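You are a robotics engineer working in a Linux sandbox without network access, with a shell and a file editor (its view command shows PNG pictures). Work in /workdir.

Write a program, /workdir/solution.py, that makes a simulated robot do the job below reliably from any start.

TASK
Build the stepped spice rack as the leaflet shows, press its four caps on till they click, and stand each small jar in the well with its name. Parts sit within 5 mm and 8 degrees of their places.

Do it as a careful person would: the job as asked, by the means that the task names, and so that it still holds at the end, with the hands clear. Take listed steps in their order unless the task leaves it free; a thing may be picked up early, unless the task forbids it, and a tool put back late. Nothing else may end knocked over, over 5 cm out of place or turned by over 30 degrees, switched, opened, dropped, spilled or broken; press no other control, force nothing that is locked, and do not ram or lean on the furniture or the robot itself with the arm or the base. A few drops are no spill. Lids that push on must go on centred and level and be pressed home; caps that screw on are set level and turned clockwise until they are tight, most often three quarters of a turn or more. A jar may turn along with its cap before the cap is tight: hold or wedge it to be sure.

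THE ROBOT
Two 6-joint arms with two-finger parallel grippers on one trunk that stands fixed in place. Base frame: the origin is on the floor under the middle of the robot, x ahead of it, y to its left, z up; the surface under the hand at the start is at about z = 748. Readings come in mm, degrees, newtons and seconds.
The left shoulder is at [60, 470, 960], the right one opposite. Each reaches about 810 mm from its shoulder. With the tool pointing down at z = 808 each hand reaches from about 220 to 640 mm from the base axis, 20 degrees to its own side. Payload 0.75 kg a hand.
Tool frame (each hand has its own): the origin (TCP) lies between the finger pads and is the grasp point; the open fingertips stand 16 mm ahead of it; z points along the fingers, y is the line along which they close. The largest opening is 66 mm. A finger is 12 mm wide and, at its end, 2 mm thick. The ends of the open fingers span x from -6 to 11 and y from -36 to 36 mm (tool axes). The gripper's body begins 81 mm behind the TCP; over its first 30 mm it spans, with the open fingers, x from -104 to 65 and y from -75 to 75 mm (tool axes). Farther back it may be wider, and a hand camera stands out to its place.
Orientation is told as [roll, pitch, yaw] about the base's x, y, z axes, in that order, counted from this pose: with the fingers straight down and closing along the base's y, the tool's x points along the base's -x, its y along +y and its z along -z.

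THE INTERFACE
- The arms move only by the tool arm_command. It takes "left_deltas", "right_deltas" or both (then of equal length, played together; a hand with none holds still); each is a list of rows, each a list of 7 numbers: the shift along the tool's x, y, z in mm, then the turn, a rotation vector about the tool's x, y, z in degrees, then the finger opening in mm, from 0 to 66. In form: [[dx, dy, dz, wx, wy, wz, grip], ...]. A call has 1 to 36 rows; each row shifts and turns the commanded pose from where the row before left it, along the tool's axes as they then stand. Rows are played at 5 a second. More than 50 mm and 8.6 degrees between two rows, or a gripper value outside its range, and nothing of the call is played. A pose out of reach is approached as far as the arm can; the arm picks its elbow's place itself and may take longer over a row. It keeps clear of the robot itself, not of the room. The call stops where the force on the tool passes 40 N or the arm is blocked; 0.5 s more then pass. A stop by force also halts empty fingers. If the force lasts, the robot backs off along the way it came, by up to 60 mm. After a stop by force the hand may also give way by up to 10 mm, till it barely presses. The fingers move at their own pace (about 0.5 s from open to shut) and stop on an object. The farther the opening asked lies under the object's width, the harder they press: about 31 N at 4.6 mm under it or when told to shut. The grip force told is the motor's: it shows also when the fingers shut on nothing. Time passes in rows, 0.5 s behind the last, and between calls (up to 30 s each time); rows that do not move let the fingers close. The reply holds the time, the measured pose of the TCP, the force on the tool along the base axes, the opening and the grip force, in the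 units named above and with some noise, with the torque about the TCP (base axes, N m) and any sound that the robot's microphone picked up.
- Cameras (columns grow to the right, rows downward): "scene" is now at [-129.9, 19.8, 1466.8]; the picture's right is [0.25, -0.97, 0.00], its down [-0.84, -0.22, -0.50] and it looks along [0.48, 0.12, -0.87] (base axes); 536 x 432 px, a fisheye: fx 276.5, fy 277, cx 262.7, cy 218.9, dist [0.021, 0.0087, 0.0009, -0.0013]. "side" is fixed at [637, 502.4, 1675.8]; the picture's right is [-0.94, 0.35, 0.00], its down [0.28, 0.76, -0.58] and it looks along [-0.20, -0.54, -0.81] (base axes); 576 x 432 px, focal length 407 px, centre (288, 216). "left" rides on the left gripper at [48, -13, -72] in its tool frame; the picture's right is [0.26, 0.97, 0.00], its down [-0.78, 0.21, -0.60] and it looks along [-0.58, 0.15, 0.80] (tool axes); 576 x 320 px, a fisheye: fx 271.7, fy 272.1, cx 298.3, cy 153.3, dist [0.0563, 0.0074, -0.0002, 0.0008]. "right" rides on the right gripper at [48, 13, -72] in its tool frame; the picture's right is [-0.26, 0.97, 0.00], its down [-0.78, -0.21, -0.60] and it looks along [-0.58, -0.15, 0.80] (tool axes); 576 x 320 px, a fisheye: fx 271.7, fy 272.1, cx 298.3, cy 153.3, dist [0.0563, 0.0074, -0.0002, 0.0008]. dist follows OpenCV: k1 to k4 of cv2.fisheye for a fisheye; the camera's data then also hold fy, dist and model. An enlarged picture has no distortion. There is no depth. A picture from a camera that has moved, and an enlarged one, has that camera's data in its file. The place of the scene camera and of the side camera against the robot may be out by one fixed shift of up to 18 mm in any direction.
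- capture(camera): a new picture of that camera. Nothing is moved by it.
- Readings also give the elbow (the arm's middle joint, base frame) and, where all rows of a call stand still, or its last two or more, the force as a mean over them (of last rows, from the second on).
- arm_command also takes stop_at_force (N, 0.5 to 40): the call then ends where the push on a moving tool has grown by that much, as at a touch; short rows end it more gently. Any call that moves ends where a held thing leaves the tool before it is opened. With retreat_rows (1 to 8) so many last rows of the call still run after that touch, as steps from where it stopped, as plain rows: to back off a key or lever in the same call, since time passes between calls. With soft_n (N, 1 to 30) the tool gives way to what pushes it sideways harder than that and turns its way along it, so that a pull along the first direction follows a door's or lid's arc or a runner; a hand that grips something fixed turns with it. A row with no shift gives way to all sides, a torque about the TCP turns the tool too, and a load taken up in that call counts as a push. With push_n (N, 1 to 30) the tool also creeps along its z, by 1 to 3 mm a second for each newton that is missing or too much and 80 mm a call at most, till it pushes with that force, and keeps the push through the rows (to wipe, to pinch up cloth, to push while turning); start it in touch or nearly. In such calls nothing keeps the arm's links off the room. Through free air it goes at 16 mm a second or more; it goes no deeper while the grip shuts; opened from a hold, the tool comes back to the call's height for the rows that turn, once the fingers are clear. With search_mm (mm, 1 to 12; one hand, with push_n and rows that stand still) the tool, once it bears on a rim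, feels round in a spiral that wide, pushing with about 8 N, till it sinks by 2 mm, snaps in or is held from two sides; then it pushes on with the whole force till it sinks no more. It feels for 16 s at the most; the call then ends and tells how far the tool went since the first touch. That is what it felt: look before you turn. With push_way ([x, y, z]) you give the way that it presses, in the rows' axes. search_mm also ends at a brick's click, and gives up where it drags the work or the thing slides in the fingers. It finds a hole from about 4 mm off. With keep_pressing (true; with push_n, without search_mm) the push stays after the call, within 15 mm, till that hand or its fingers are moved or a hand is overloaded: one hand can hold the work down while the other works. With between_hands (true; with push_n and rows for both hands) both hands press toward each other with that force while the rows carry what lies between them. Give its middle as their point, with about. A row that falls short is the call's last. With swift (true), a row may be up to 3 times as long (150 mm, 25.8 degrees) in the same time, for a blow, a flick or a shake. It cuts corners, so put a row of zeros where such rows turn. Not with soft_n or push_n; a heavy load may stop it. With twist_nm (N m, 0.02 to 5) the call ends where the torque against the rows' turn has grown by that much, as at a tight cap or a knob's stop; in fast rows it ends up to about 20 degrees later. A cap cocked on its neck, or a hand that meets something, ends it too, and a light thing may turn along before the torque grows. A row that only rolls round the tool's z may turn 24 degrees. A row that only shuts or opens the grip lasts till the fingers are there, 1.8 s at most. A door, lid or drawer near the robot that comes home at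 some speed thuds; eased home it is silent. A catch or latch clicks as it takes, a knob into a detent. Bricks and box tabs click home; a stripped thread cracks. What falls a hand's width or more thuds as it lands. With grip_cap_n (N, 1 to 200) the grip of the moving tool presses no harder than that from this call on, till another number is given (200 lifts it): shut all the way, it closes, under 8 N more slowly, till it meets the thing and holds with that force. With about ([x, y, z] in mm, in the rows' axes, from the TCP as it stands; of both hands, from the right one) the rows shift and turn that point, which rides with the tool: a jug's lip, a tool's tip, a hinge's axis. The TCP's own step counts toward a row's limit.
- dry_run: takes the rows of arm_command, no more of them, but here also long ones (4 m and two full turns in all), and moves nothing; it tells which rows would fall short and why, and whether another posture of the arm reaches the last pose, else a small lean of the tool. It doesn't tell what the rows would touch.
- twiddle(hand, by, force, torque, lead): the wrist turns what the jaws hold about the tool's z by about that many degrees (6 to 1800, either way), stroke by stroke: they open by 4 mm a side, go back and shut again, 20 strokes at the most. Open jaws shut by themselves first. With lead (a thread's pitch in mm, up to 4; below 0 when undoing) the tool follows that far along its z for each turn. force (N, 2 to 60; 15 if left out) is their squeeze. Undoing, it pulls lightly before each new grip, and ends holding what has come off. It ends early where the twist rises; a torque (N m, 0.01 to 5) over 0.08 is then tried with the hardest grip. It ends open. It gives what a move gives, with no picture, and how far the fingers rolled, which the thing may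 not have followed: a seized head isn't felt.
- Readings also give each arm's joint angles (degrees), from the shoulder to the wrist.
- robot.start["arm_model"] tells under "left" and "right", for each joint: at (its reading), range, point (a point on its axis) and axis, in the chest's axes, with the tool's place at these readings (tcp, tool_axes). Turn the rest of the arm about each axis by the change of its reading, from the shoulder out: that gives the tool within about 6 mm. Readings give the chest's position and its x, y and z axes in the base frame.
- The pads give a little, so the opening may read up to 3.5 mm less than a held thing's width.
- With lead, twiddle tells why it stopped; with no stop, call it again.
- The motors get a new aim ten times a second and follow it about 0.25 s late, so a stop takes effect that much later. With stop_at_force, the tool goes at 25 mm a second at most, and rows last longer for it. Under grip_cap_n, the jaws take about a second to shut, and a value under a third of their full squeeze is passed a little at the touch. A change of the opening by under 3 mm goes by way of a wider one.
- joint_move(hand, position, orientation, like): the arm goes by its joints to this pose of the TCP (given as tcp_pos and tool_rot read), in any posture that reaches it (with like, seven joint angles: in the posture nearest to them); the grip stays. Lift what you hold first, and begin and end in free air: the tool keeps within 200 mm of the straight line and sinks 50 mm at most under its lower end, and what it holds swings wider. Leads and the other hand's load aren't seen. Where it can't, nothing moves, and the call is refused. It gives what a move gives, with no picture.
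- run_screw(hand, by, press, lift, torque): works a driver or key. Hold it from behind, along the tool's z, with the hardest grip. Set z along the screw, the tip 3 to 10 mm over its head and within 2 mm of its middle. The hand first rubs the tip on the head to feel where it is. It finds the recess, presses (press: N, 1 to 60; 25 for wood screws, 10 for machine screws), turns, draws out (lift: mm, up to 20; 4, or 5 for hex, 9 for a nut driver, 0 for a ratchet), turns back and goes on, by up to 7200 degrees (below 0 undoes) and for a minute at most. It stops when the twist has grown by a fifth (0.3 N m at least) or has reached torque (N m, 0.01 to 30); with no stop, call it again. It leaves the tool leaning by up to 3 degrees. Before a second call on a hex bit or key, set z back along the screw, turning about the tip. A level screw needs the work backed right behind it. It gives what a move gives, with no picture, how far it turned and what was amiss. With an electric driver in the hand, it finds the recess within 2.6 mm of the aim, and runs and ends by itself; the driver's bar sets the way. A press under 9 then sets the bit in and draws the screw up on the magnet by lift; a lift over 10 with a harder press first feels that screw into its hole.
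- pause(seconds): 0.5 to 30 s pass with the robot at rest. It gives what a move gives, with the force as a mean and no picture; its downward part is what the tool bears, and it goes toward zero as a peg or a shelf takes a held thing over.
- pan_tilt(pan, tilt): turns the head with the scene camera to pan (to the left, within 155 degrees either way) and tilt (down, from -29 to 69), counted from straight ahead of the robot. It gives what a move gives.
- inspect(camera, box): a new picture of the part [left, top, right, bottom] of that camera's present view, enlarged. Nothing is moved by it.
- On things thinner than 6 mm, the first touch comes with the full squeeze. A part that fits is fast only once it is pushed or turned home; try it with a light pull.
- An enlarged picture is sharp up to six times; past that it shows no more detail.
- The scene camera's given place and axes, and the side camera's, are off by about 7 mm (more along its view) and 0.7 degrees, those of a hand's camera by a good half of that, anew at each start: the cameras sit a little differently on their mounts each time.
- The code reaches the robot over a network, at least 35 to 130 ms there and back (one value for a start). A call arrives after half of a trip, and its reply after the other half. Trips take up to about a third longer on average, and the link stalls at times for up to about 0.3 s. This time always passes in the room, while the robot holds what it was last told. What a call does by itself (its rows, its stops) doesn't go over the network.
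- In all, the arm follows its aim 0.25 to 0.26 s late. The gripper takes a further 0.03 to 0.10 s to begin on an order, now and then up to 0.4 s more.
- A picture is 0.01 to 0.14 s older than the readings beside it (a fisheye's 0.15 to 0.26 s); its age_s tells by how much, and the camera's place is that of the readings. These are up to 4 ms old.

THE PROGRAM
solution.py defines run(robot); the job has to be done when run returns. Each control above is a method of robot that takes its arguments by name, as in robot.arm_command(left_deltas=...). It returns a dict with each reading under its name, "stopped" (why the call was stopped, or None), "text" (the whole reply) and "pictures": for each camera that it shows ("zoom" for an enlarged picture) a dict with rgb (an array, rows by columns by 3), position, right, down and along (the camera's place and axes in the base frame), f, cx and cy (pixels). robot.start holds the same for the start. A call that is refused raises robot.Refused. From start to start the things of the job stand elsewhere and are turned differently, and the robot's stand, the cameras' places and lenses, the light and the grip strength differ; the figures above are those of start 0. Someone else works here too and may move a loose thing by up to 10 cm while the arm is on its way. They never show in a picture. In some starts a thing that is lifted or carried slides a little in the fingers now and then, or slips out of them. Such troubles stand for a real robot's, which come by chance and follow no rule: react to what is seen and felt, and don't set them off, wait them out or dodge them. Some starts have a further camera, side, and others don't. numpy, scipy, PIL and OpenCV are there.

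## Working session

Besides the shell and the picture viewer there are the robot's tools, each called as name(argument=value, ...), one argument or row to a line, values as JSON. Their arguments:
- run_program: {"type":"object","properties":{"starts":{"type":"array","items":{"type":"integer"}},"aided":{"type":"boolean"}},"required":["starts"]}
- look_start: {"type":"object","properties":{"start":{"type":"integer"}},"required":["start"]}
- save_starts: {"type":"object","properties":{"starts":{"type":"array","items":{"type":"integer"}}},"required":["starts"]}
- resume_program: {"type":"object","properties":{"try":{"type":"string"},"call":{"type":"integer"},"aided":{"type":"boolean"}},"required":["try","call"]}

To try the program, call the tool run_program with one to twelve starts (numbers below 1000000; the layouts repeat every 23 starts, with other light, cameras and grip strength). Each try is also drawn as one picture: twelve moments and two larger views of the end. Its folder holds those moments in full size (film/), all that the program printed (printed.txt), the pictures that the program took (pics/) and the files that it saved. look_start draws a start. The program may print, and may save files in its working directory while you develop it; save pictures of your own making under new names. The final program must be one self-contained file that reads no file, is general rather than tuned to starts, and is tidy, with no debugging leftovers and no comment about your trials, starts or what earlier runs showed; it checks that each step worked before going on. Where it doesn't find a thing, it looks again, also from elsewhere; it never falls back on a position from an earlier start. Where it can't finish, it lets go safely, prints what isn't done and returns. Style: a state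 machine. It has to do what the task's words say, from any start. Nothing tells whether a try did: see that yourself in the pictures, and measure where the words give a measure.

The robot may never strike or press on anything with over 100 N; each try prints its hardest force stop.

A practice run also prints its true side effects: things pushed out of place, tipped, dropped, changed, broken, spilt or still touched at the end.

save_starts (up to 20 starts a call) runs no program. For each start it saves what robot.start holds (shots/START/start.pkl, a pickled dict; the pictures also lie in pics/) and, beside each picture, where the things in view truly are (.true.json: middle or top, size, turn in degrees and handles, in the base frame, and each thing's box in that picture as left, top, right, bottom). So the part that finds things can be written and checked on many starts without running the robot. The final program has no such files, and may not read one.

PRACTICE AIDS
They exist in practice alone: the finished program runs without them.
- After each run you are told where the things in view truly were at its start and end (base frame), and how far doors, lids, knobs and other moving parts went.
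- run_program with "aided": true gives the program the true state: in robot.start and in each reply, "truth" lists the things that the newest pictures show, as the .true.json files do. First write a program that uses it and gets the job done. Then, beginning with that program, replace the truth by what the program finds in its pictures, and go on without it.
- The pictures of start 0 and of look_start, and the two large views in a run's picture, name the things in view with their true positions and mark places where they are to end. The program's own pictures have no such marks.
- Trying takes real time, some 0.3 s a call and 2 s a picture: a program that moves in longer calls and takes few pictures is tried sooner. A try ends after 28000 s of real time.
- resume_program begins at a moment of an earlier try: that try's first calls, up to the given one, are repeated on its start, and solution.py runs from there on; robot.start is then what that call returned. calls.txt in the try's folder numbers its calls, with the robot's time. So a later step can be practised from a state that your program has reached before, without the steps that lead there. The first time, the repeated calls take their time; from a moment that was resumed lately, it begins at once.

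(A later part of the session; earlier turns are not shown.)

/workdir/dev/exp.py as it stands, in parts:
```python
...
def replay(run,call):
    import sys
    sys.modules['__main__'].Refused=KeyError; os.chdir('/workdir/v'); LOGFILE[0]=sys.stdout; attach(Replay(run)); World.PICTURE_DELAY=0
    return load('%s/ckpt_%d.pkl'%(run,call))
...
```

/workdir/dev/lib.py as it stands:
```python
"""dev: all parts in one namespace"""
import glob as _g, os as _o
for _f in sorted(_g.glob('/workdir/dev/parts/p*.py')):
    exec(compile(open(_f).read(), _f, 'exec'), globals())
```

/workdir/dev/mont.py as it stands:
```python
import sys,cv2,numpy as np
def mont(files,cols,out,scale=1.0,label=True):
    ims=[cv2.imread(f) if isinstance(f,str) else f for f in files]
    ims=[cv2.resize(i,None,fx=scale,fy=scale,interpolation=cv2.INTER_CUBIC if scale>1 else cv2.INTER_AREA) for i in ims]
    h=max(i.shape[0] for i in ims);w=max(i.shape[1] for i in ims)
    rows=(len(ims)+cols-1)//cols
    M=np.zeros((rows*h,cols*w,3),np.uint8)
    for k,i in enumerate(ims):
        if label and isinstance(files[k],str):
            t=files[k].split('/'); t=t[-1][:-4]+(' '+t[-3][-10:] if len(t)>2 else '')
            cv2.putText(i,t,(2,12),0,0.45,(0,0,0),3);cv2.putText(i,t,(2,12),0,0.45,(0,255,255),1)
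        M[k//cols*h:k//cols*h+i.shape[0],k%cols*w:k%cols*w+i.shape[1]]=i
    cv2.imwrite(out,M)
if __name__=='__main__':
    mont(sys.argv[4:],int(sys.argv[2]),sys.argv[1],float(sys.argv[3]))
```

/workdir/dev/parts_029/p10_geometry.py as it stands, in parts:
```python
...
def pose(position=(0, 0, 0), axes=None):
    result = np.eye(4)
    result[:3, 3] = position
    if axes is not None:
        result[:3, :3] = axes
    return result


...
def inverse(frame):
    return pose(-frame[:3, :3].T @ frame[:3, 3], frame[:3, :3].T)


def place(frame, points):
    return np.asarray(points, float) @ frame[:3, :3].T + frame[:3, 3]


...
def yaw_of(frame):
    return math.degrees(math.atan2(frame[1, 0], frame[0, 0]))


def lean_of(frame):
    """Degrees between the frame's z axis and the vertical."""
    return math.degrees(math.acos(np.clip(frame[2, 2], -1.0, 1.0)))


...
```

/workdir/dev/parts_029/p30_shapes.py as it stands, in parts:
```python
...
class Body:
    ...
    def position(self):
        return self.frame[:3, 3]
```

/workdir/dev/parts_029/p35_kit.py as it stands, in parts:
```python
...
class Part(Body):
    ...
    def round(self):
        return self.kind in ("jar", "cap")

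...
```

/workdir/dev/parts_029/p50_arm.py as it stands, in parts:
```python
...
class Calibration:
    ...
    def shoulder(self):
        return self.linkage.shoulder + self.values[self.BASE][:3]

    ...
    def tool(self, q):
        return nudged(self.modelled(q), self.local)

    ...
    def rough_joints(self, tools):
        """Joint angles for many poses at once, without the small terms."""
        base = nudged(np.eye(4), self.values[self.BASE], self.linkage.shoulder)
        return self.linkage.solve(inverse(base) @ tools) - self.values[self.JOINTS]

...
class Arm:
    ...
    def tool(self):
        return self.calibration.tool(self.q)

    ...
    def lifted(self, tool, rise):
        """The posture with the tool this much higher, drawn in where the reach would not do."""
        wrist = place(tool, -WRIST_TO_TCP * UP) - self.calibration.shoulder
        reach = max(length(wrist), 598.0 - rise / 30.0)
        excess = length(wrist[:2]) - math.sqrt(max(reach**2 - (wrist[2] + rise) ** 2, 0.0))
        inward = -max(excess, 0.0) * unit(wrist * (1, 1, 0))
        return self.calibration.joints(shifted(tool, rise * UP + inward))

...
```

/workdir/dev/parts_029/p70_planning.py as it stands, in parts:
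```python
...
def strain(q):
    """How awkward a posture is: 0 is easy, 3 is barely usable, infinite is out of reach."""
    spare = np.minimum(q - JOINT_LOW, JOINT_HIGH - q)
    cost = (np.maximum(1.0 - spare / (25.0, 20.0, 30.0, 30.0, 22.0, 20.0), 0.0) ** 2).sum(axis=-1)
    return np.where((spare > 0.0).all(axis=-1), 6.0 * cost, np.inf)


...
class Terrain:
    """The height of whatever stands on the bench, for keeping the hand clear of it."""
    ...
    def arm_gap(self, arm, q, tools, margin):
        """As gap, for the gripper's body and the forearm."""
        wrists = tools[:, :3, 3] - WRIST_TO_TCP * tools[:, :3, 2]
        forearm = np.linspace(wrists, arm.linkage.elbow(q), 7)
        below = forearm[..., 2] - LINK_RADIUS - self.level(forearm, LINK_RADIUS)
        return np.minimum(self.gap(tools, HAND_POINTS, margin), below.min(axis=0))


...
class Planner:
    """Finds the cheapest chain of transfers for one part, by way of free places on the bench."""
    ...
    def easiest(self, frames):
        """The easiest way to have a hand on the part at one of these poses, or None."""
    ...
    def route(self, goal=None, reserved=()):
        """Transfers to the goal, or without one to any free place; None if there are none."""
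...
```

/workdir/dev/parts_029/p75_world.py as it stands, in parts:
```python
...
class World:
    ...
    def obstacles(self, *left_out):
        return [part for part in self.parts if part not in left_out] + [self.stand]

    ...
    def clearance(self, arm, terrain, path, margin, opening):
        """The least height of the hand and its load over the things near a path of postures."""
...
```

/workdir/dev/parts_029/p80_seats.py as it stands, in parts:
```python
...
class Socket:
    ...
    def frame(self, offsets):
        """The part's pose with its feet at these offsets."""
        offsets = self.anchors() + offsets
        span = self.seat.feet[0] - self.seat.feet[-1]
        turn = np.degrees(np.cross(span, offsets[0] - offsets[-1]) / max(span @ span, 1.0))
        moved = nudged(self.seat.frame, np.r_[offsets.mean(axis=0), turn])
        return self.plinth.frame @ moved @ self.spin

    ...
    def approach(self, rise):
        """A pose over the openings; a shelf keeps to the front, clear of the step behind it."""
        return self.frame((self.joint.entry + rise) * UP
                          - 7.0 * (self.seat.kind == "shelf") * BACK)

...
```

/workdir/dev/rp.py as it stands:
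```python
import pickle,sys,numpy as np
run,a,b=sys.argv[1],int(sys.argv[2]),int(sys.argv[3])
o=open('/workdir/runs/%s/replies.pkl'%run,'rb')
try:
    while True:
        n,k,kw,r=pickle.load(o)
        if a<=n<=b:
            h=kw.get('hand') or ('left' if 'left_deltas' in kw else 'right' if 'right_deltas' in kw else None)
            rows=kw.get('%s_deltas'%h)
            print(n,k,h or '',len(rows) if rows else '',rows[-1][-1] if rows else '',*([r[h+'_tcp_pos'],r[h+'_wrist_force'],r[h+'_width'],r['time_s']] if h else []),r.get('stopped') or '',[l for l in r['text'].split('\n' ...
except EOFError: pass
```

View /workdir/runs/029_start84/film.png

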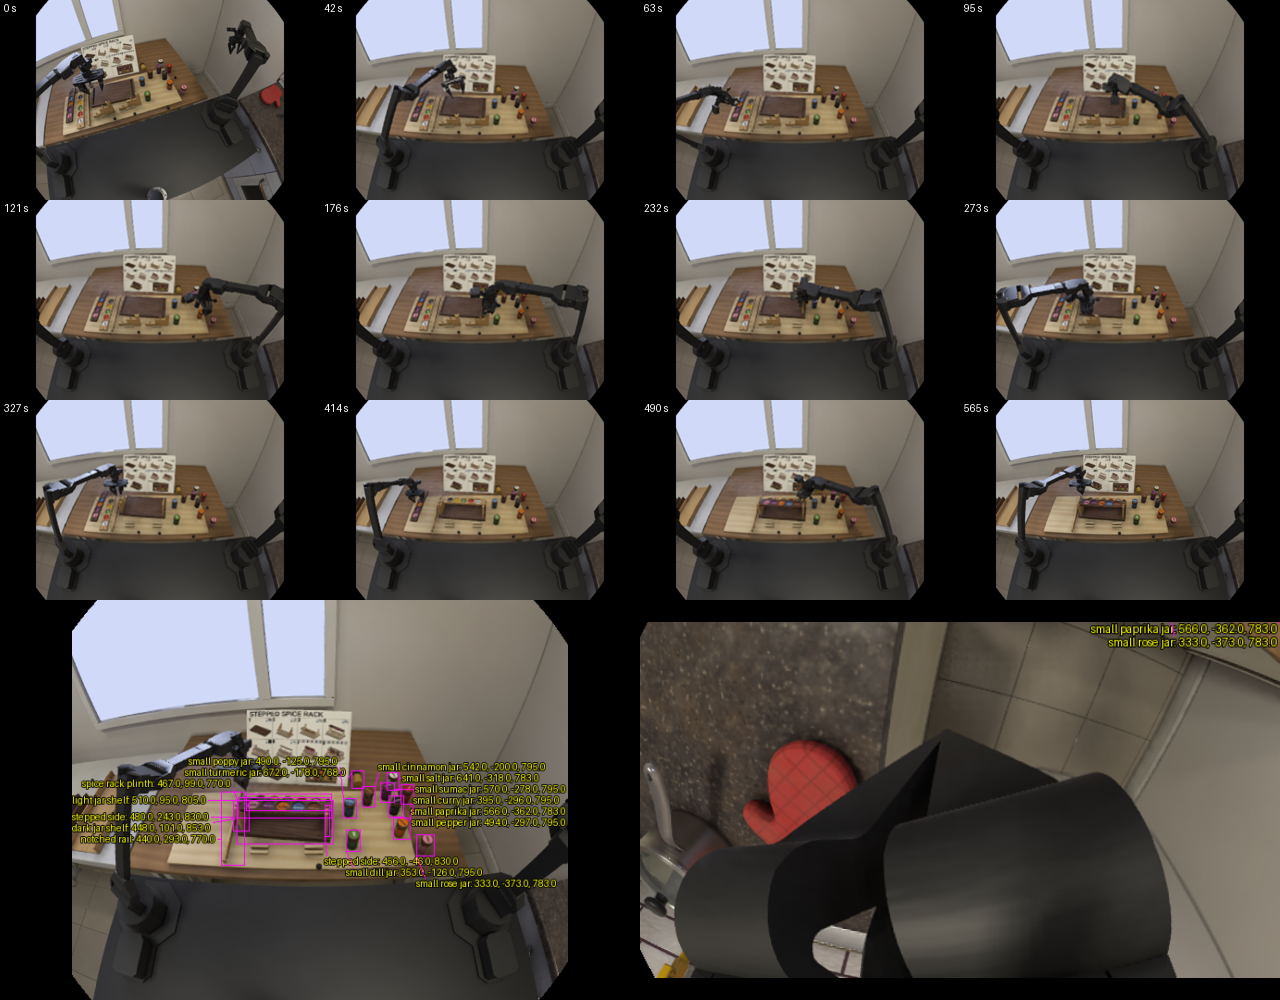

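```bash
cd /workdir/runs/029_start62; python ../../dev/mont.py /workdir/v/a.png 2 1 fit139.jpg fit140.jpg fit141.jpg fit142.jpg; cd /workdir; python dev/rp.py 029_start62 572 596 | cut -c1-260
```

```text
572 arm_command right 1 0.0 [582.4, -312.3, 830.1] [7.2, 1.1, 1.1] 38.5 1314.3  
573 arm_command right 4 0.0 [582.7, -313.4, 856.3] [-0.4, -0.2, -7.7] 38.5 1315.7  
574 arm_command right 12 0.0 [587.8, -177.4, 936.7] [18.9, 8.8, 0.5] 0.0 1318.6 stopped in row 8 (right hand): the held thing left the tool; the commanded pose is now the measured one 
575 arm_command right 1 0.0 [586.1, -172.8, 950.3] [5.6, 3.1, -3.7] 0.0 1319.4  
576 arm_command right 4 0.0 [584.0, -171.1, 1004.3] [1.0, 1.0, -5.9] 0.0 1320.8  
577 arm_command right 23 0.0 [147.5, -722.8, 1094.6] [3.1, -7.1, 3.2] 0.0 1326.4  
578 inspect     
579 inspect     
580 inspect     
581 inspect     
582 inspect     
583 inspect     
584 inspect     
585 inspect     
586 inspect     
587 inspect     
588 arm_command right 20 56.0 [587.3, -310.7, 883.2] [2.2, 0.6, 4.7] 55.7 1354.4  
589 capture     
590 arm_command right 4 56.0 [587.8, -311.2, 853.5] [2.5, 0.3, 4.5] 55.7 1356.9  
591 capture     
592 arm_command right 2 56.0 [587.7, -311.2, 852.3] [3.0, 0.9, 4.0] 55.7 1359.1  
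593 arm_command right 1 0.0 [587.5, -311.9, 851.4] [-1.1, -0.4, 2.4] 0.0 1360.1  
594 arm_command right 1 56.0 [587.2, -311.1, 851.4] [-1.0, 1.1, 2.1] 55.6 1361.3  
595 arm_command right 4 56.0 [585.1, -312.3, 880.3] [-0.2, 0.3, -7.0] 55.6 1362.8  
596 arm_command right 20 56.0 [147.0, -723.5, 1094.2] [2.8, -7.5, 3.2] 55.6 1367.6  
```

View /workdir/v/a.png

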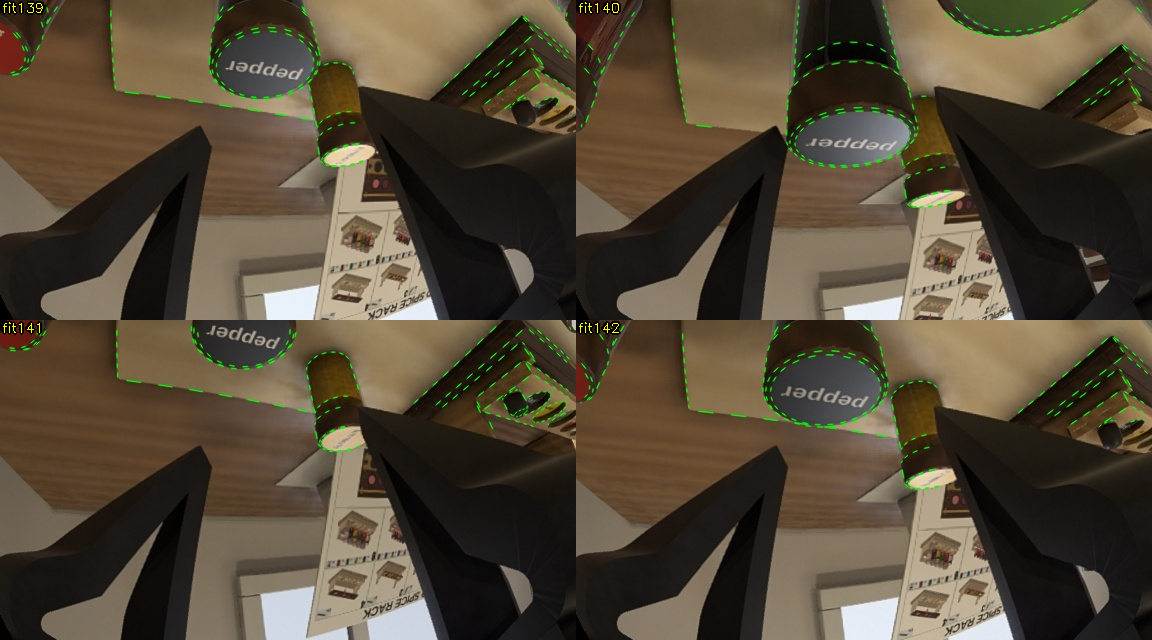

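```bash
cd /workdir; grep -v "rival\|own \|near " runs/029_start79/log.txt | awk '/ASIDE/{f=1} f' | grep -v "^\[\(carry\|insert\|check\|press\)" | awk '/STEP left cap of the light/{s=1} /STEP rail/{s=0} !s' | cut -c1-170 | head -120
```

```text
ASIDE rail [494. 133. 761.] [('left', 439.0, -95.0)]
[fetch call 118 t 320 cpu 213 real 1428]
   look 31 sup 0.82 396 | rail 0.69 70 w0.65 (0.7 0.6 -0.2 0 -0.1 0.1) | cam (0.3 0.1 0.7 0.1 0.2 -0.1)
   look 32 sup 0.69 107 | rail 0.59 52 w0.52 (0 0.6 -0.2 0 0 -0.1) | cam (0.2 0.6 -0.3 0 0.1 0)
  before closing [ 1.25  0.08 -0.51 -0.09  0.33 -0.21]
  width 9.0
   look 33 sup 0.87 656 | rail 1.00 80 w1.00 (0.8 1.5 0.7 0.1 0.5 0) | cam (0.2 -0.6 -1.0 -0.2 -0.2 -0.1)
   look 34 sup 0.88 225 | rail 1.00 57 w1.00 (-1.2 -0.6 -0.9 -0.2 0 -0.1) | cam (-0.3 0.2 0.1 0 -0.1 0.2)
[choose call 133 t 357 cpu 219 real 1501]
STEP dark shelf cost 30.2 [('left', 359.0, 225.0), ('right', 576.0, -69.0)] grasp [ 0. -4. 18.] tilt 30
[fetch call 133 t 357 cpu 221 real 1503]
   look 35 sup 0.97 267 | dark shelf 0.97 227 w0.86 (-0.1 0.6 -0.1 0.6 0.3 0) | cam (-0.3 0.2 0.5 0 -0.1 -0.2)
   look 36 sup 0.90 125 | dark shelf 0.90 123 w0.83 (0 -0.3 0 0 0 0) | cam (0 -0.1 0 -0.1 0 0)
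  before closing [ 3.83 -0.29  2.79 -0.41  0.47  0.15]
  width 55.7
   STOP arm_command stopped in row 9 (left hand): the held thing left the tool; the commanded pose is now the measured one
  BUMPED stopped in row 9 (left hand): the held thing left the tool; the commanded pose is now the measured one
[recover call 143 t 377 cpu 224 real 1539]
[search call 145 t 379 cpu 224 real 1542]
  rack [(1.01, [-0.1, 0.3, -0.0]), (0.93, [0.7, 0.3, -0.0]), (0.93, [0.7, 0.3, -0.0])]
[choose call 156 t 384 cpu 262 real 1615]
STEP dark shelf cost 27.2 [('left', 359.0, 225.0), ('right', 576.0, -69.0)] grasp [ 0. -4. 18.] tilt 30
[fetch call 156 t 384 cpu 264 real 1618]
   look 37 sup 0.96 270 | dark shelf 0.95 228 w0.86 (0.2 0.8 -0.6 0.6 0.3 0) | cam (-0.4 0.2 0.3 -0.1 -0.1 -0.1)
   look 38 sup 0.92 120 | dark shelf 0.92 117 w0.85 (-0.1 0.2 0 0 0 0.1) | cam (0 0 0.1 -0.1 0.1 0)
  before closing [-4.45 -2.55 -7.32  0.32 -0.67  0.01]
  width 55.2
   look 39 sup 0.92 450 | dark shelf 0.97 258 w0.75 (0.5 -0.1 -0.2 -0.4 -0.1 -0.4) | cam (1.9 0.2 0.1 0.3 0.5 0.1)
   look 40 sup 0.89 196 | dark shelf 0.94 94 w0.90 (-1.3 0.9 -0.2 -0.2 0.3 -0.2) | cam (-0.5 0.9 0.3 0 -0.1 0)
[choose call 171 t 440 cpu 269 real 1707]
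STEP dark shelf cost 21.3 [('right', 576.0, -69.0)] grasp [  0. -92.  16.] tilt 30
[fetch call 171 t 440 cpu 271 real 1710]
   look 41 sup 0.89 267 | dark shelf 0.98 202 w0.92 (-0.5 -0.9 1.9 0.2 0.2 0.2) | cam (0.1 1.2 0.7 -0.1 0 0)
   look 42 sup 0.92 92 | dark shelf 0.95 78 w0.85 (-0.3 0.7 -0.1 0 0 -0.2) | cam (-0.3 1.2 -0.1 -0.2 0 0)
  before closing [ 1.95 -5.34  0.48  0.66 -0.48 -0.11]
  width 55.8
   look 43 sup 0.90 840 | dark shelf 0.93 219 w0.79 (1.0 -1.0 -0.9 -0.1 -0.4 -1.0) | plinth 0.90 361 w0.89 (-0.4 0 0 0 0 0.1) | side 0.88 35 w0.82 (-0.1 -0.1 0 0 0 0) | s
  hover miss 1 [[1.0, -1.5, -1.7], [0.8, -1.5, -0.4]]
  hover miss 1 [[0.2, -0.9, -3.7], [-0.5, -0.9, -3.0]]
  hover miss 1 [[0.4, 1.1, 2.9], [0.4, 1.1, 2.7]]
  felt [[-0.3, -1.2, 15.2], [0.5, -0.7, 16.0]]
   look 44 sup 0.92 840 | dark shelf 0.94 222 w0.82 (-0.1 -0.1 -0.2 -0.9 -0.1 0) | plinth 0.94 378 w0.91 (0 0 0 0 0 0) | side 0.89 40 w0.76 (0 0 0 0.2 0 0) | side 0.81 34
  IN? True [[-1.3, 0.1, 11.8], [-1.0, 0.4, 17.1]]
  sunk [[0.6, -1.0, 0.2], [0.6, -0.7, -0.2]]
   look 45 sup 0.91 929 | dark shelf 0.96 238 w0.81 (-0.1 0.2 0.3 0.1 -0.1 0.1) | plinth 0.94 435 w0.90 (0 0.2 0 0 0 0) | side 0.88 52 w0.86 (-0.1 -0.1 0 0 0 0) | side 0.
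  STAYS [[-0.2, -0.4, 0.4], [0.3, 0.1, 0.1]]
[choose call 195 t 492 cpu 286 real 1857]
STEP rail cost 16.3 [('right', 479.0, -295.0), ('right', 619.0, -69.0)] grasp [  0. -97.  20.] tilt 50
[fetch call 308 t 718 cpu 319 real 2407]
   look 74 sup 0.88 758 | rail 0.94 100 w0.86 (0.3 0.2 0.5 0 0 -0.2) | cam (0.2 -0.5 0.2 0 0 -0.2)
   look 75 sup 0.79 91 | rail 0.95 19 w0.94 (-0.5 0 -0.3 0 0 0.4) | cam (-0.2 -0.2 -0.2 0.1 -0.1 0.1)
  before closing [-0.32 -0.48  0.65  0.01  0.22  0.32]
  width 9.5
   look 76 sup 0.83 462 | rail 0.91 10 w0.14 (-0.7 -0.4 0.4 0.9 -1.8 -0.1) | cam (1.2 0.4 0.4 -0.2 0.5 0)
   look 77 sup 0.90 155 | rail 0.86 18 w0.81 (0.7 1.1 -0.1 0 0 0.6) | cam (-0.2 0 0.2 0 0.1 0.1)
[choose call 324 t 758 cpu 329 real 2510]
STEP rail cost 8.2 [('right', 619.0, -69.0)] grasp [ -0. 100.  22.] tilt 50
[fetch call 324 t 758 cpu 330 real 2510]
   look 78 sup 0.87 599 | rail 0.77 43 w0.65 (1.1 -0.6 -0.4 0 0 0.4) | cam (-0.1 0.1 -0.4 0.3 -0.4 0)
   look 79 sup 0.77 122 | rail 0.88 28 w0.79 (-1.4 -1.5 -0.7 0 0 -0.6) | cam (-0.3 -0.2 -2.1 -0.4 -0.5 0.1)
  before closing [-0.96  1.03  1.57 -0.24 -0.6  -0.75]
  width 9.2
   transit room 0
  BUMPED no free way
[recover call 332 t 776 cpu 336 real 2551]
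  rack [(1.02, [-0.6, 0.2, -0.2]), (0.49, [-7.9, -0.1, 0.2]), (0.93, [0.3, 0.1, -0.2])]
   look 80 sup 0.89 606 | rail 0.97 58 w0.91 (0.5 0 0.1 -0.5 -0.2 0.4) | cam (0.1 0.4 1.2 0.3 0.2 -0.1)
   look 81 sup 0.85 180 | rail 0.76 25 w0.65 (0.2 0.5 0.1 0 0 -0.4) | cam (0.1 -0.4 0 0.1 0.1 0.1)
[choose call 342 t 796 cpu 344 real 2616]
STEP rail cost 8.1 [('right', 618.0, -70.0)] grasp [ -0. 100.  22.] tilt 50
[fetch call 342 t 796 cpu 344 real 2617]
   look 82 sup 0.88 587 | rail 0.95 41 w0.79 (0.6 -0.4 -0.5 0.1 0.1 0) | cam (0.3 -0.3 0.4 0 0 0)
   look 83 sup 0.79 128 | rail 0.88 30 w0.59 (-3.3 -1.3 -0.4 0 0 -0.8) | cam (-0.8 0.2 -1.8 -0.3 -0.4 0.1)
  before closing [-1.54  1.07  1.93 -0.37 -0.52 -0.95]
  width 9.0
   transit room 0
  BUMPED no free way
[recover call 350 t 809 cpu 351 real 2663]
  rack [(1.02, [0.0, -0.0, 0.0]), (0.49, [-7.3, -0.4, 0.4]), (0.49, [-7.3, -0.3, 0.4])]
   look 84 sup 0.88 580 | rail 0.89 55 w0.55 (0 -0.3 -0.9 0.6 -0.7 -0.1) | cam (0.2 0.2 1.5 0.2 0.3 -0.1)
   look 85 sup 0.87 185 | rail 0.67 18 w0.36 (0.4 0.7 -0.3 0 0 -0.2) | cam (0.2 0 0 0.1 0 0)
[choose call 360 t 830 cpu 360 real 2723]
STEP rail cost 8.1 [('right', 618.0, -70.0)] grasp [ -0. 100.  22.] tilt 50
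[fetch call 360 t 830 cpu 361 real 2723]
   look 86 sup 0.87 572 | rail 0.72 39 w0.62 (-1.7 1.4 0.5 -0.2 -0.3 0.3) | cam (0.1 -0.1 0.3 0 0 0)
   look 87 sup 0.78 135 | rail 0.90 36 w0.63 (1.4 -2.1 -0.5 0 0 -0.1) | cam (-0.4 0 -1.5 -0.3 -0.4 0.1)
  before closing [ 1.66  1.39 -2.   -0.01 -0.35 -0.52]
  width 8.9
   transit room 0
  BUMPED no free way
[recover call 368 t 842 cpu 367 real 2761]
  rack [(1.01, [-0.0, 0.0, -0.0]), (0.5, [-7.3, -0.4, 0.3]), (0.49, [-7.3, -0.4, 0.4])]
   look 88 sup 0.90 591 | rail 1.00 54 w1.00 (-0.2 0.2 0 0.2 -0.2 0) | cam (0.5 0.4 1.3 0.2 0.3 -0.1)
   look 89 sup 0.87 209 | rail 0.78 32 w0.77 (-0.2 -0.3 0 0 0.1 -0.3) | cam (-0.3 -0.2 0.1 0.1 0 0)
[choose call 378 t 863 cpu 374 real 2826]
STEP rail cost 8.1 [('right', 618.0, -70.0)] grasp [  -0. -100.   22.] tilt 50
[fetch call 378 t 863 cpu 375 real 2827]
   look 90 sup 0.87 568 | rail 0.86 38 w0.76 (1.2 0.9 -0.5 0.1 0.1 0.8) | cam (0.3 0 0 0 0 0)
   look 91 sup 0.78 131 | rail 0.88 38 w0.80 (-0.5 -1.4 0.1 0 0 -0.5) | cam (0.8 0.2 0.3 0.1 0.1 -0.2)
  before closing [-1.56 -0.42  1.15  0.12  0.24 -0.29]
  width 9.0
   transit room 0
  BUMPED no free way
[recover call 385 t 874 cpu 381 real 2857]
  rack [(1.02, [0.0, -0.0, -0.0]), (0.5, [-7.3, -0.3, 0.4]), (0.49, [-7.3, -0.3, 0.4])]
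   look 92 sup 0.89 574 | rail 0.94 50 w0.84 (-0.3 0.5 0 -0.3 0.2 -0.1) | cam (0 0.3 0.2 -0.1 0 0)
   look 93 sup 0.89 194 | rail 0.77 23 w0.65 (-0.3 -0.5 0 0 -0.1 -0.4) | cam (-0.8 -0.5 -0.5 0 -0.1 0.2)
[choose call 395 t 894 cpu 388 real 2917]
STEP rail cost 8.0 [('right', 618.0, -70.0)] grasp [ -0. 100.  22.] tilt 50
[fetch call 395 t 894 cpu 388 real 2918]
   look 94 sup 0.88 550 | rail 0.89 39 w0.79 (0.7 -1.0 -1.3 -0.1 -0.2 0.2) | cam (0.2 0 -0.2 0 0 -0.1)
   look 95 sup 0.73 110 | rail 0.30 9 w0.27 (-0.3 -0.8 0 0 0 -0.2) | cam (-0.1 0 -1.4 -0.4 -0.3 -0.1)
[lose call 401 t 904 cpu 392 real 2939]
[search call 401 t 904 cpu 392 real 2939]
  rack [(1.0, [0.2, 0.1, 0.1]), (0.9, [1.0, 0.0, 0.1]), (0.9, [1.0, 0.0, 0.1])]
[choose call 412 t 910 cpu 412 real 3000]
STEP rail cost 8.1 [('right', 618.0, -69.0)] grasp [ -0. 100.  22.] tilt 50
[fetch call 412 t 910 cpu 412 real 3000]
   look 96 sup 0.89 580 | rail 0.90 43 w0.65 (0.5 -0.2 -0.1 0 0.1 0) | cam (-0.2 0.1 1.2 0.3 0.2 0.1)
   look 97 sup 0.80 127 | rail 0.91 29 w0.79 (-0.8 -2.3 0.5 0 0 -1.0) | cam (0.6 -0.3 -1.5 -0.3 -0.3 -0.1)
```

```bash
cd /workdir; cat dev/t31.py; ls runs/029_start79/ckpt* | tr '\n' ' '; cat > dev/t46.py <<'E'
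from exp import *
B,name=replay('029_start79',332)
W=B.world; arm=B.arm
print(name,arm.hand,arm.q.round(),arm.tool[:3,3].round())
goal=arm.lifted(B.socket.approach(12.0)@arm.grasp,13.0)
terrain=Terrain(W.obstacles(arm.held),floor=BOARD_TOP+JAR_HEIGHT-10)
for end in (arm.q,goal):
    for rise in (0,15,35,55,80,115,155,200,260):
        q=arm.lifted(arm.calibration.tool(end),rise); print(rise,q.round(), W.clearance(arm,terrain,q[None],22.,9.) if np.isfinite(q).all() else '')
a=arm.lifted(arm.tool,200); b=arm.lifted(arm.calibration.tool(goal),115)
for q in np.linspace(a,b,12):
    T=arm.calibration.tool(q); L=T@inverse(arm.grasp)
    print(q.round(),T[:3,3].round(),place(L,[(0,158,0),(0,-158,0)]).round().tolist(),W.clearance(arm,terrain,q[None],22.,9.).round())
E
cd dev; python t46.py
```

```text
from exp import *
import sys
run,first,last=sys.argv[1],int(sys.argv[2]),int(sys.argv[3])
B,name=replay(run,first); B.sited=True; Planner.CARE=1.0
def cp(self,state):
    log('[%s %d cpu %.1f]'%(state.__name__,CUR[1],time.process_time()))
    if CUR[1]>=last: raise SystemExit
Builder.checkpoint=cp
if len(sys.argv)>4: exec(sys.argv[4])
try: B.run(getattr(B,name))
except (SystemExit,AssertionError) as e: print('end',e)
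runs/029_start79/ckpt_118.pkl runs/029_start79/ckpt_133.pkl runs/029_start79/ckpt_143.pkl runs/029_start79/ckpt_145.pkl runs/029_start79/ckpt_156.pkl runs/029_start79/ckpt_171.pkl runs/029_start79/ckpt_195.pkl runs/029_start79/ckpt_211.pkl runs/029_start79/ckpt_222.pkl runs/029_start79/ckpt_237.pkl runs/029_start79/ckpt_246.pkl runs/029_start79/ckpt_258.pkl runs/029_start79/ckpt_274.pkl runs/029_start79/ckpt_285.pkl runs/029_start79/ckpt_300.pkl runs/029_start79/ckpt_308.pkl runs/029_start79/ckpt_324.pkl runs/029_start79/ckpt_332.pkl runs/029_start79/ckpt_342.pkl runs/029_start79/ckpt_350.pkl runs/029_start79/ckpt_360.pkl runs/029_start79/ckpt_368.pkl runs/029_start79/ckpt_378.pkl runs/029_start79/ckpt_385.pkl runs/029_start79/ckpt_395.pkl runs/029_start79/ckpt_401.pkl runs/029_start79/ckpt_412.pkl runs/029_start79/ckpt_419.pkl runs/029_start79/ckpt_429.pkl runs/029_start79/ckpt_436.pkl runs/029_start79/ckpt_446.pkl runs/029_start79/ckpt_454.pkl runs/029_start79/ckpt_46.pkl runs/029_start79/ckpt_464.pkl runs/029_start79/ckpt_471.pkl runs/029_start79/ckpt_481.pkl runs/029_start79/ckpt_488.pkl runs/029_start79/ckpt_69.pkl runs/029_start79/ckpt_92.pkl recover right [ 59.  29. 119. -65.  56. 145.] [ 392. -249.  809.]
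0 [ 59.  29. 119. -65.  56. 145.] -42.72858472066423
15 [ 59.  26. 119. -64.  57. 142.] -27.72867910213745
35 [ 59.  23. 119. -62.  58. 139.] -7.728804951648044
55 [ 59.  20. 118. -60.  60. 136.] 12.271074667053199
80 [ 59.  17. 118. -58.  62. 131.] 37.27094213740588
115 [ 59.  12. 116. -56.  65. 125.] 72.27081436539163
155 [ 59.   8. 113. -53.  69. 119.] 112.27078823148884
200 [ 59.   4. 108. -51.  74. 112.] 157.2709449579354
260 [ 59.   1. 101. -50.  81. 103.] 183.70735813165015
0 [ 16.  50.  47.  51.  73. -80.] 24.98613644581394
15 [ 16.  50.  45.  51.  74. -78.] 39.98638545492963
35 [ 16.  49.  42.  50.  76. -75.] 59.986759208068065
55 [ 16.  49.  38.  50.  79. -72.] 79.98718679624687
80 [ 16.  50.  33.  49.  82. -68.] 104.98774293505971
115 [ 16.  45.  34.  49.  84. -66.] 139.9880658515067
155 [ 16.  41.  35.  49.  87. -63.] 179.98842364457755
200 [ 16.  35.  36.  49.  90. -60.] 240.9981175709081
260 [ 16.  27.  38.  49.  94. -55.] 325.62406492193486
[ 59.   4. 108. -51.  74. 112.] [ 392. -249. 1009.] [[341.0, -220.0, 988.0], [616.0, -377.0, 988.0]] 157.0
[ 55.   8. 102. -42.  75.  96.] [ 403. -242.  997.] [[347.0, -217.0, 986.0], [625.0, -359.0, 937.0]] 117.0
[ 51.  12.  95. -33.  76.  80.] [ 414. -232.  987.] [[355.0, -213.0, 987.0], [631.0, -328.0, 885.0]] 64.0
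[ 47.  15.  88. -24.  77.  63.] [ 427. -220.  980.] [[367.0, -209.0, 990.0], [633.0, -285.0, 838.0]] 17.0
[ 43.  19.  81. -15.  78.  47.] [ 443. -206.  975.] [[384.0, -205.0, 995.0], [632.0, -230.0, 801.0]] -94.0
[39. 23. 75. -6. 79. 31.] [ 461. -192.  975.] [[405.0, -204.0, 1000.0], [630.0, -165.0, 781.0]] -75.0
[35. 27. 68.  3. 80. 15.] [ 482. -179.  978.] [[432.0, -204.0, 1005.0], [627.0, -97.0, 781.0]] -79.0
[31. 30. 61. 12. 81. -1.] [ 505. -168.  986.] [[462.0, -207.0, 1008.0], [626.0, -31.0, 803.0]] -57.0
[ 27.  34.  54.  22.  82. -17.] [ 530. -161.  998.] [[495.0, -211.0, 1012.0], [624.0, 24.0, 844.0]] -15.0
[ 23.  38.  47.  31.  82. -34.] [ 555. -159. 1013.] [[531.0, -216.0, 1016.0], [620.0, 64.0, 902.0]] 6.0
[ 20.  42.  41.  40.  83. -50.] [ 580. -163. 1033.] [[567.0, -223.0, 1023.0], [614.0, 85.0, 967.0]] 73.0
[ 16.  45.  34.  49.  84. -66.] [ 604. -173. 1055.] [[604.0, -232.0, 1034.0], [603.0, 84.0, 1034.0]] 140.0
```

```bash
cd /workdir; grep -v "rival\|own \|near " runs/029_start83/log.txt | awk '/STEP rail/{f=1} f' | cut -c1-150 | grep -v "tap " | head -50; grep -n "missing\|ASIDE\|STOP" runs/029_start83/log.txt; cat dev/parts/p20_kinematics.py
```

```text
STEP rail cost 8.0 [('left', 608.0, 93.0)] grasp [-0. 82. 23.] tilt 40
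[fetch call 315 t 715 cpu 344 real 2499]
   look 77 sup 0.82 457 | rail 0.82 71 w0.79 (2.3 0.4 -0.8 0 -0.4 0.2) | cam (-1.7 -0.5 0.7 -0.3 0.2 0.3)
   look 78 sup 0.68 54 | rail 0.59 16 w0.41 (0 -0.6 -0.2 0 0 -0.4) | cam (0.9 -0.3 -1.5 0.1 -0.2 0)
  before closing [-0.69 -0.68  0.3  -0.28 -0.2   0.02]
  width 9.0
[carry call 323 t 733 cpu 347 real 2536]
[insert call 324 t 740 cpu 349 real 2552]
   look 79 sup 0.90 748 | rail 0.97 86 w0.90 (0.9 2.0 0 0.3 1.0 0.1) | plinth 0.91 585 w0.84 (-0.3 -0.1 0 0 0 -0.1) | side 0.90 26 w0.88 (0.5 -0.1 0 0
[sink call 334 t 754 cpu 354 real 2607]
  sweep -4.5 1.7 [[0.0, -1.9, 1.2], [-0.5, -1.8, 3.1]]
  home 1.8 [[1.0, -2.5, 1.4], [0.8, -2.4, 2.8]]
[check call 340 t 771 cpu 354 real 2644]
   look 80 sup 0.93 840 | rail 0.99 132 w0.86 (0.1 0.2 -0.1 -0.1 0.1 -0.1) | plinth 0.94 632 w0.87 (0 -0.1 0 0 0 0) | side 0.93 27 w0.88 (0.3 -0.1 0 0
  STAYS [[0.7, -0.1, -0.5], [-0.6, -0.2, 0.3]]
[choose call 342 t 771 cpu 358 real 2656]
[make_way call 342 t 771 cpu 359 real 2656]
[choose call 342 t 771 cpu 360 real 2659]
[make_way call 342 t 771 cpu 360 real 2659]
[choose call 342 t 771 cpu 361 real 2660]
[make_way call 342 t 771 cpu 361 real 2661]
[lose call 342 t 771 cpu 362 real 2663]
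[search call 342 t 771 cpu 362 real 2663]
  rack [(0.96, [-0.7, 0.4, -0.0]), (0.46, [-7.6, -0.1, 0.1]), (0.9, [0.4, 0.5, -0.0])]
[choose call 353 t 786 cpu 382 real 2754]
[make_way call 353 t 786 cpu 383 real 2754]
[lose call 353 t 786 cpu 384 real 2756]
[search call 353 t 786 cpu 384 real 2756]
  rack [(0.96, [-0.0, 0.0, 0.0]), (0.45, [-7.0, -0.5, 0.0]), (0.9, [1.0, 0.1, 0.0])]
[choose call 363 t 786 cpu 402 real 2830]
[make_way call 363 t 786 cpu 402 real 2831]
[lose call 363 t 786 cpu 404 real 2834]
[search call 363 t 786 cpu 404 real 2834]
  rack [(0.96, [0.0, 0.0, -0.0]), (0.44, [-7.0, -0.5, -0.0]), (0.9, [1.0, 0.1, 0.0])]
[choose call 373 t 786 cpu 422 real 2905]
[make_way call 373 t 786 cpu 422 real 2906]
[lose call 373 t 786 cpu 424 real 2908]
[search call 373 t 786 cpu 424 real 2908]
  rack [(0.96, [-0.0, -0.0, 0.0]), (0.43, [-7.1, -0.5, 0.0]), (0.9, [1.0, 0.1, 0.0])]
[choose call 383 t 786 cpu 448 real 2988]
[make_way call 383 t 786 cpu 448 real 2989]
[lose call 383 t 786 cpu 450 real 2992]
[search call 383 t 786 cpu 450 real 2992]
  rack [(0.96, [0.0, 0.0, 0.0]), (0.44, [-7.0, -0.5, 0.0]), (0.9, [1.0, 0.1, 0.0])]
[choose call 393 t 786 cpu 472 real 3076]
[make_way call 393 t 786 cpu 472 real 3076]
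[lose call 393 t 786 cpu 474 real 3077]
[search call 393 t 786 cpu 474 real 3077]
  rack [(0.96, [-0.0, -0.0, 0.0]), (0.43, [-7.0, -0.5, -0.0]), (0.9, [1.0, 0.1, 0.0])]
[choose call 403 t 786 cpu 496 real 3161]
16:missing {'jar': ['salt']}
# ----------------------------------------------------------------------------------------------
# Arm kinematics
# ----------------------------------------------------------------------------------------------

HANDS = ("left", "right")
UPPER_ARM = np.array([60.0, 0.0, 300.0])
FOREARM = 300.0
WRIST_TO_TCP = 200.0


def about_y(degrees):
    c, s = math.cos(math.radians(degrees)), math.sin(math.radians(degrees))
    return np.array([[c, 0.0, s], [0.0, 1.0, 0.0], [-s, 0.0, c]])


def about_z(degrees):
    c, s = math.cos(math.radians(degrees)), math.sin(math.radians(degrees))
    return np.array([[c, -s, 0.0], [s, c, 0.0], [0.0, 0.0, 1.0]])


class Linkage:
    """One arm: waist, shoulder, elbow, forearm roll, wrist pitch and tool roll, in degrees."""

    def __init__(self, shoulder, mirrored):
        self.shoulder = np.asarray(shoulder, float)
        self.sign = -1.0 if mirrored else 1.0

    def chain(self, q):
        """Tool pose, a point on each joint's axis, and each axis."""
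        s = self.sign
        waist = about_z(s * q[0])
        upper = waist @ about_y(q[1])
        fore = upper @ about_y(q[2])
        rolled = fore @ about_z(s * q[3])
        hand = rolled @ about_y(q[4])
        elbow = self.shoulder + upper @ UPPER_ARM
        wrist = elbow + FOREARM * fore[:, 2]
        tool = pose(wrist + WRIST_TO_TCP * hand[:, 2], hand @ about_z(s * q[5]))
        points = np.array([self.shoulder, self.shoulder, elbow, wrist, wrist, wrist])
        axes = np.array([s * UP, waist[:, 1], waist[:, 1], s * fore[:, 2], rolled[:, 1],
                         s * hand[:, 2]])
        return tool, points, axes

    def forward(self, q):
        return self.chain(q)[0]

    def elbow(self, q):
        """The elbow's position for many postures at once."""
        azimuth = np.radians(self.sign * q[:, 0])
        slope = np.radians(q[:, 1]) + math.atan2(UPPER_ARM[0], UPPER_ARM[2])
        return self.shoulder + length(UPPER_ARM) * np.c_[
            np.sin(slope) * np.cos(azimuth), np.sin(slope) * np.sin(azimuth), np.cos(slope)]

    def jacobian(self, q, point=None):
        """Twist (mm, degrees) of a point that rides with the tool, for one degree of each joint."""
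        tool, points, axes = self.chain(q)
        point = tool[:3, 3] if point is None else point
        return np.vstack([np.radians(np.cross(axes, point - points)).T, axes.T])

    def weight(self, q):
        """Torque of the arm's own weight on each joint, in N m."""
        tool, points, axes = self.chain(q)
        centres = ((points[1] + points[2]) / 2, 0.45 * points[2] + 0.55 * points[3],
                   place(tool, (-10.0, 0.0, -120.0)))
        torque = np.zeros(6)
        for centre, newtons, joints in zip(centres, (7.8, 6.9, 8.8), (2, 3, 6)):
            lever = (centre - points[:joints]) / 1000.0
            torque[:joints] += newtons * (lever[:, 0] * axes[:joints, 1]
                                          - lever[:, 1] * axes[:joints, 0])
        return torque

    def solve(self, tool):
        """Joint angles of the elbow-up posture for one pose or many; NaN where out of reach."""
        reach = tool[..., :3, 3] - WRIST_TO_TCP * tool[..., :3, 2] - self.shoulder
        span, upper = np.linalg.norm(reach, axis=-1), length(UPPER_ARM)
        span = np.where((span > 60.0) & (span < upper + FOREARM), span, np.nan)
        azimuth = np.arctan2(reach[..., 1], reach[..., 0])
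        slope = np.arctan2(np.hypot(reach[..., 0], reach[..., 1]), reach[..., 2])
        bend = np.arccos((span**2 - upper**2 - FOREARM**2) / (2 * upper * FOREARM))
        rise = np.arccos((span**2 + upper**2 - FOREARM**2) / (2 * span * upper))
        crook, dip = math.atan2(UPPER_ARM[0], UPPER_ARM[2]), slope - rise + bend
        out = np.stack([np.cos(azimuth), np.sin(azimuth), 0.0 * azimuth], axis=-1)
        sine, cosine = np.sin(dip)[..., None], np.cos(dip)[..., None]
        forearm = np.stack([cosine * out - sine * UP, np.cross(UP, out), sine * out + cosine * UP],
                           axis=-2)
        wrist = forearm @ tool[..., :3, :3]
        pitch = np.arccos(np.clip(wrist[..., 2, 2], -1.0, 1.0))
        twist = np.arctan2(wrist[..., 1, 2], wrist[..., 0, 2])
        roll = np.arctan2(wrist[..., 2, 1], -wrist[..., 2, 0])
        s = self.sign
        return np.degrees(np.stack([s * azimuth, slope - rise - crook, bend + crook, s * twist,
                                    pitch, s * roll], axis=-1))
```

```bash
cd /workdir/dev; cat > t47.py <<'E'
from exp import *
B,name=replay('029_start83',342)
W=B.world
for p in W.parts:
    if not p.mounted: print(p.name,p.position.round(),round(lean_of(p.frame)),round(yaw_of(p.frame)))
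p=[p for p in W.parts if p.name=='rose'][0]
B.seat=[s for s in B.seats if s.part is None][0]
for a in W.arms: print(a.calibration.values.round(1)[:12], a.calibration.shoulder.round())
for others in (W.obstacles(p),[W.one('board')]):
    pl=Planner(W.arms,p,others); a=pl.easiest([p.frame]); b=pl.easiest([B.goal]); print(a and a.cost, b and b.cost, pl.route(B.goal))
arm=W.arms[1]
tools=(p.frame@SYMMETRIES['jar'])[:,None]@np.array([g.tool for g in GRASPS['jar']])
q=arm.calibration.rough_joints(tools); r=arm.calibration.rough_joints(pose(35*UP)@tools)
ok=np.isfinite(q).all(-1)&(tools[...,2,2]<-0.42)
for i,j in zip(*np.nonzero(ok)): print(i,j,round(180-lean_of(tools[i,j])),q[i,j].round(),r[i,j].round(),strain(q[i,j]).round(1), pl.terrain.arm_gap(arm,q[i,j][None],tools[i,j][None],8.).round(),Terrain(W.obstacles(p)).arm_gap(arm,q[i,j][None],tools[i,j][None],8.).round())
E
python t47.py; grep -A4 "STEP rose" ../runs/026_start37/log.txt | cut -c1-170
```

```text
board [525.  90. 760.] 0 1
leaflet [769.  56. 747.] 0 2
poppy [ 579. -274.  761.] 0 0
pepper [ 536. -197.  760.] 0 0
cinnamon [ 629. -127.  761.] 0 0
paprika [ 396. -325.  760.] 0 0
dill [ 493. -387.  748.] 0 0
turmeric [ 538. -117.  760.] 0 0
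sumac [ 580. -397.  748.] 0 0
curry [ 410. -267.  760.] 0 0
STEP rose jar cost 19.7 [('right', 589.0, -3.0)] grasp [-7.  0. 71.] tilt 60
[fetch call 449 t 1010 cpu 311 real 2588]
   look 111 sup 0.79 46 | rose 0.79 46 w0.62 (0 -0.3 0.5 0 0 0) | cam (0 0 -0.5 -0.1 0 0)
   look 112 sup 0.79 48 | rose 0.79 48 w0.53 (0.1 0 -0.1 0 0 0) | cam (0 0 0.6 0.5 0.1 0)
  before closing [-0.76 -0.58 -0.24 -0.26 -0.06  0.39]Traceback (most recent call last):
  File "/workdir/dev/t47.py", line 6, in <module>
    p=[p for p in W.parts if p.name=='rose'][0]
      ~~~~~~~~~~~~~~~~~~~~~~~~~~~~~~~~~~~~~~^^^
IndexError: list index out of range
```

```bash
cd /workdir/dev; sed -i "s/replay('029_start83',342)/replay('029_start83',315)/; s/^B.seat=.*/B.seat=[s for s in B.seats if s.name=='rose'][0]/" t47.py; python t47.py
```

```text
board [525.  90. 760.] 0 1
leaflet [769.  56. 747.] 0 2
rail [520. 293. 761.] 0 90
poppy [ 579. -274.  761.] 0 0
pepper [ 536. -197.  760.] 0 0
cinnamon [ 629. -127.  761.] 0 0
paprika [ 396. -325.  760.] 0 0
dill [ 493. -387.  748.] 0 0
turmeric [ 538. -117.  760.] 0 0
sumac [ 580. -397.  748.] 0 0
rose [ 756. -192.  749.] 0 0
curry [ 410. -267.  760.] 0 0
[-0.4 -0.7  0.7  0.4  1.  -2.3 -3.6 -7.1 -1.8  0.  -0.1  0.1] [ 56. 463. 958.]
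[  1.5  -0.2  -0.2  -4.7  -1.3  -2.2 -12.9  -3.7  -4.3  -0.2  -0.3   0.3] [  47. -474.  956.]
None 0.9448087081922016 None
None 0.9448087081922016 None
0 9 60 [ 26.  75.  27. -45.  33.  63.] [ 26.  71.  29. -42.  35.  59.] inf [36.] [10.]
0 21 60 [ 26.  79.  22. -44.  34.  61.] [ 26.  74.  26. -43.  35.  60.] inf [15.] [-11.]
1 9 60 [ 24.  69.  39. -40.  20.  53.] [ 24.  65.  40. -34.  22.  47.] inf [36.] [2.]
1 21 60 [ 23.  72.  36. -41.  20.  54.] [ 23.  68.  38. -36.  21.  49.] inf [15.] [-11.]
2 8 50 [20. 76. 19.  2. 37.  6.] [20. 74. 17.  2. 41.  5.] inf [53.] [53.]
2 9 60 [20. 67. 42. -5. 12. 13.] [20. 63. 43. -3. 15. 11.] inf [36.] [36.]
2 21 60 [20. 71. 40. -5. 12. 13.] [20. 66. 42. -3. 14. 11.] inf [15.] [15.]
3 9 60 [ 17.  68.  41.  43.  17. -41.] [ 17.  64.  42.  37.  19. -35.] inf [36.] [36.]
3 21 60 [ 17.  71.  38.  45.  16. -42.] [ 17.  67.  40.  40.  18. -37.] inf [15.] [15.]
4 9 60 [ 15.  72.  33.  55.  28. -57.] [ 14.  68.  34.  51.  30. -53.] inf [36.] [36.]
4 21 60 [ 15.  76.  29.  55.  28. -57.] [ 15.  71.  32.  52.  30. -54.] inf [15.] [15.]
18 16 60 [  26.   77.   27.  -49.   32. -113.] [  26.   72.   31.  -47.   33. -116.] inf [-25.] [-25.]
19 16 60 [  24.   72.   39.  -47.   18. -120.] [  24.   67.   41.  -41.   20. -125.] inf [-25.] [-69.]
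20 16 60 [  21.   70.   43.   -8.    9. -164.] [  20.   66.   45.   -5.   12. -167.] inf [-25.] [-78.]
21 16 60 [ 17.  71.  41.  51.  15. 131.] [ 17.  66.  43.  45.  16. 138.] inf [-25.] [-78.]
22 16 60 [ 14.  75.  33.  60.  27. 118.] [ 14.  70.  35.  57.  28. 121.] inf [-25.] [-69.]
```

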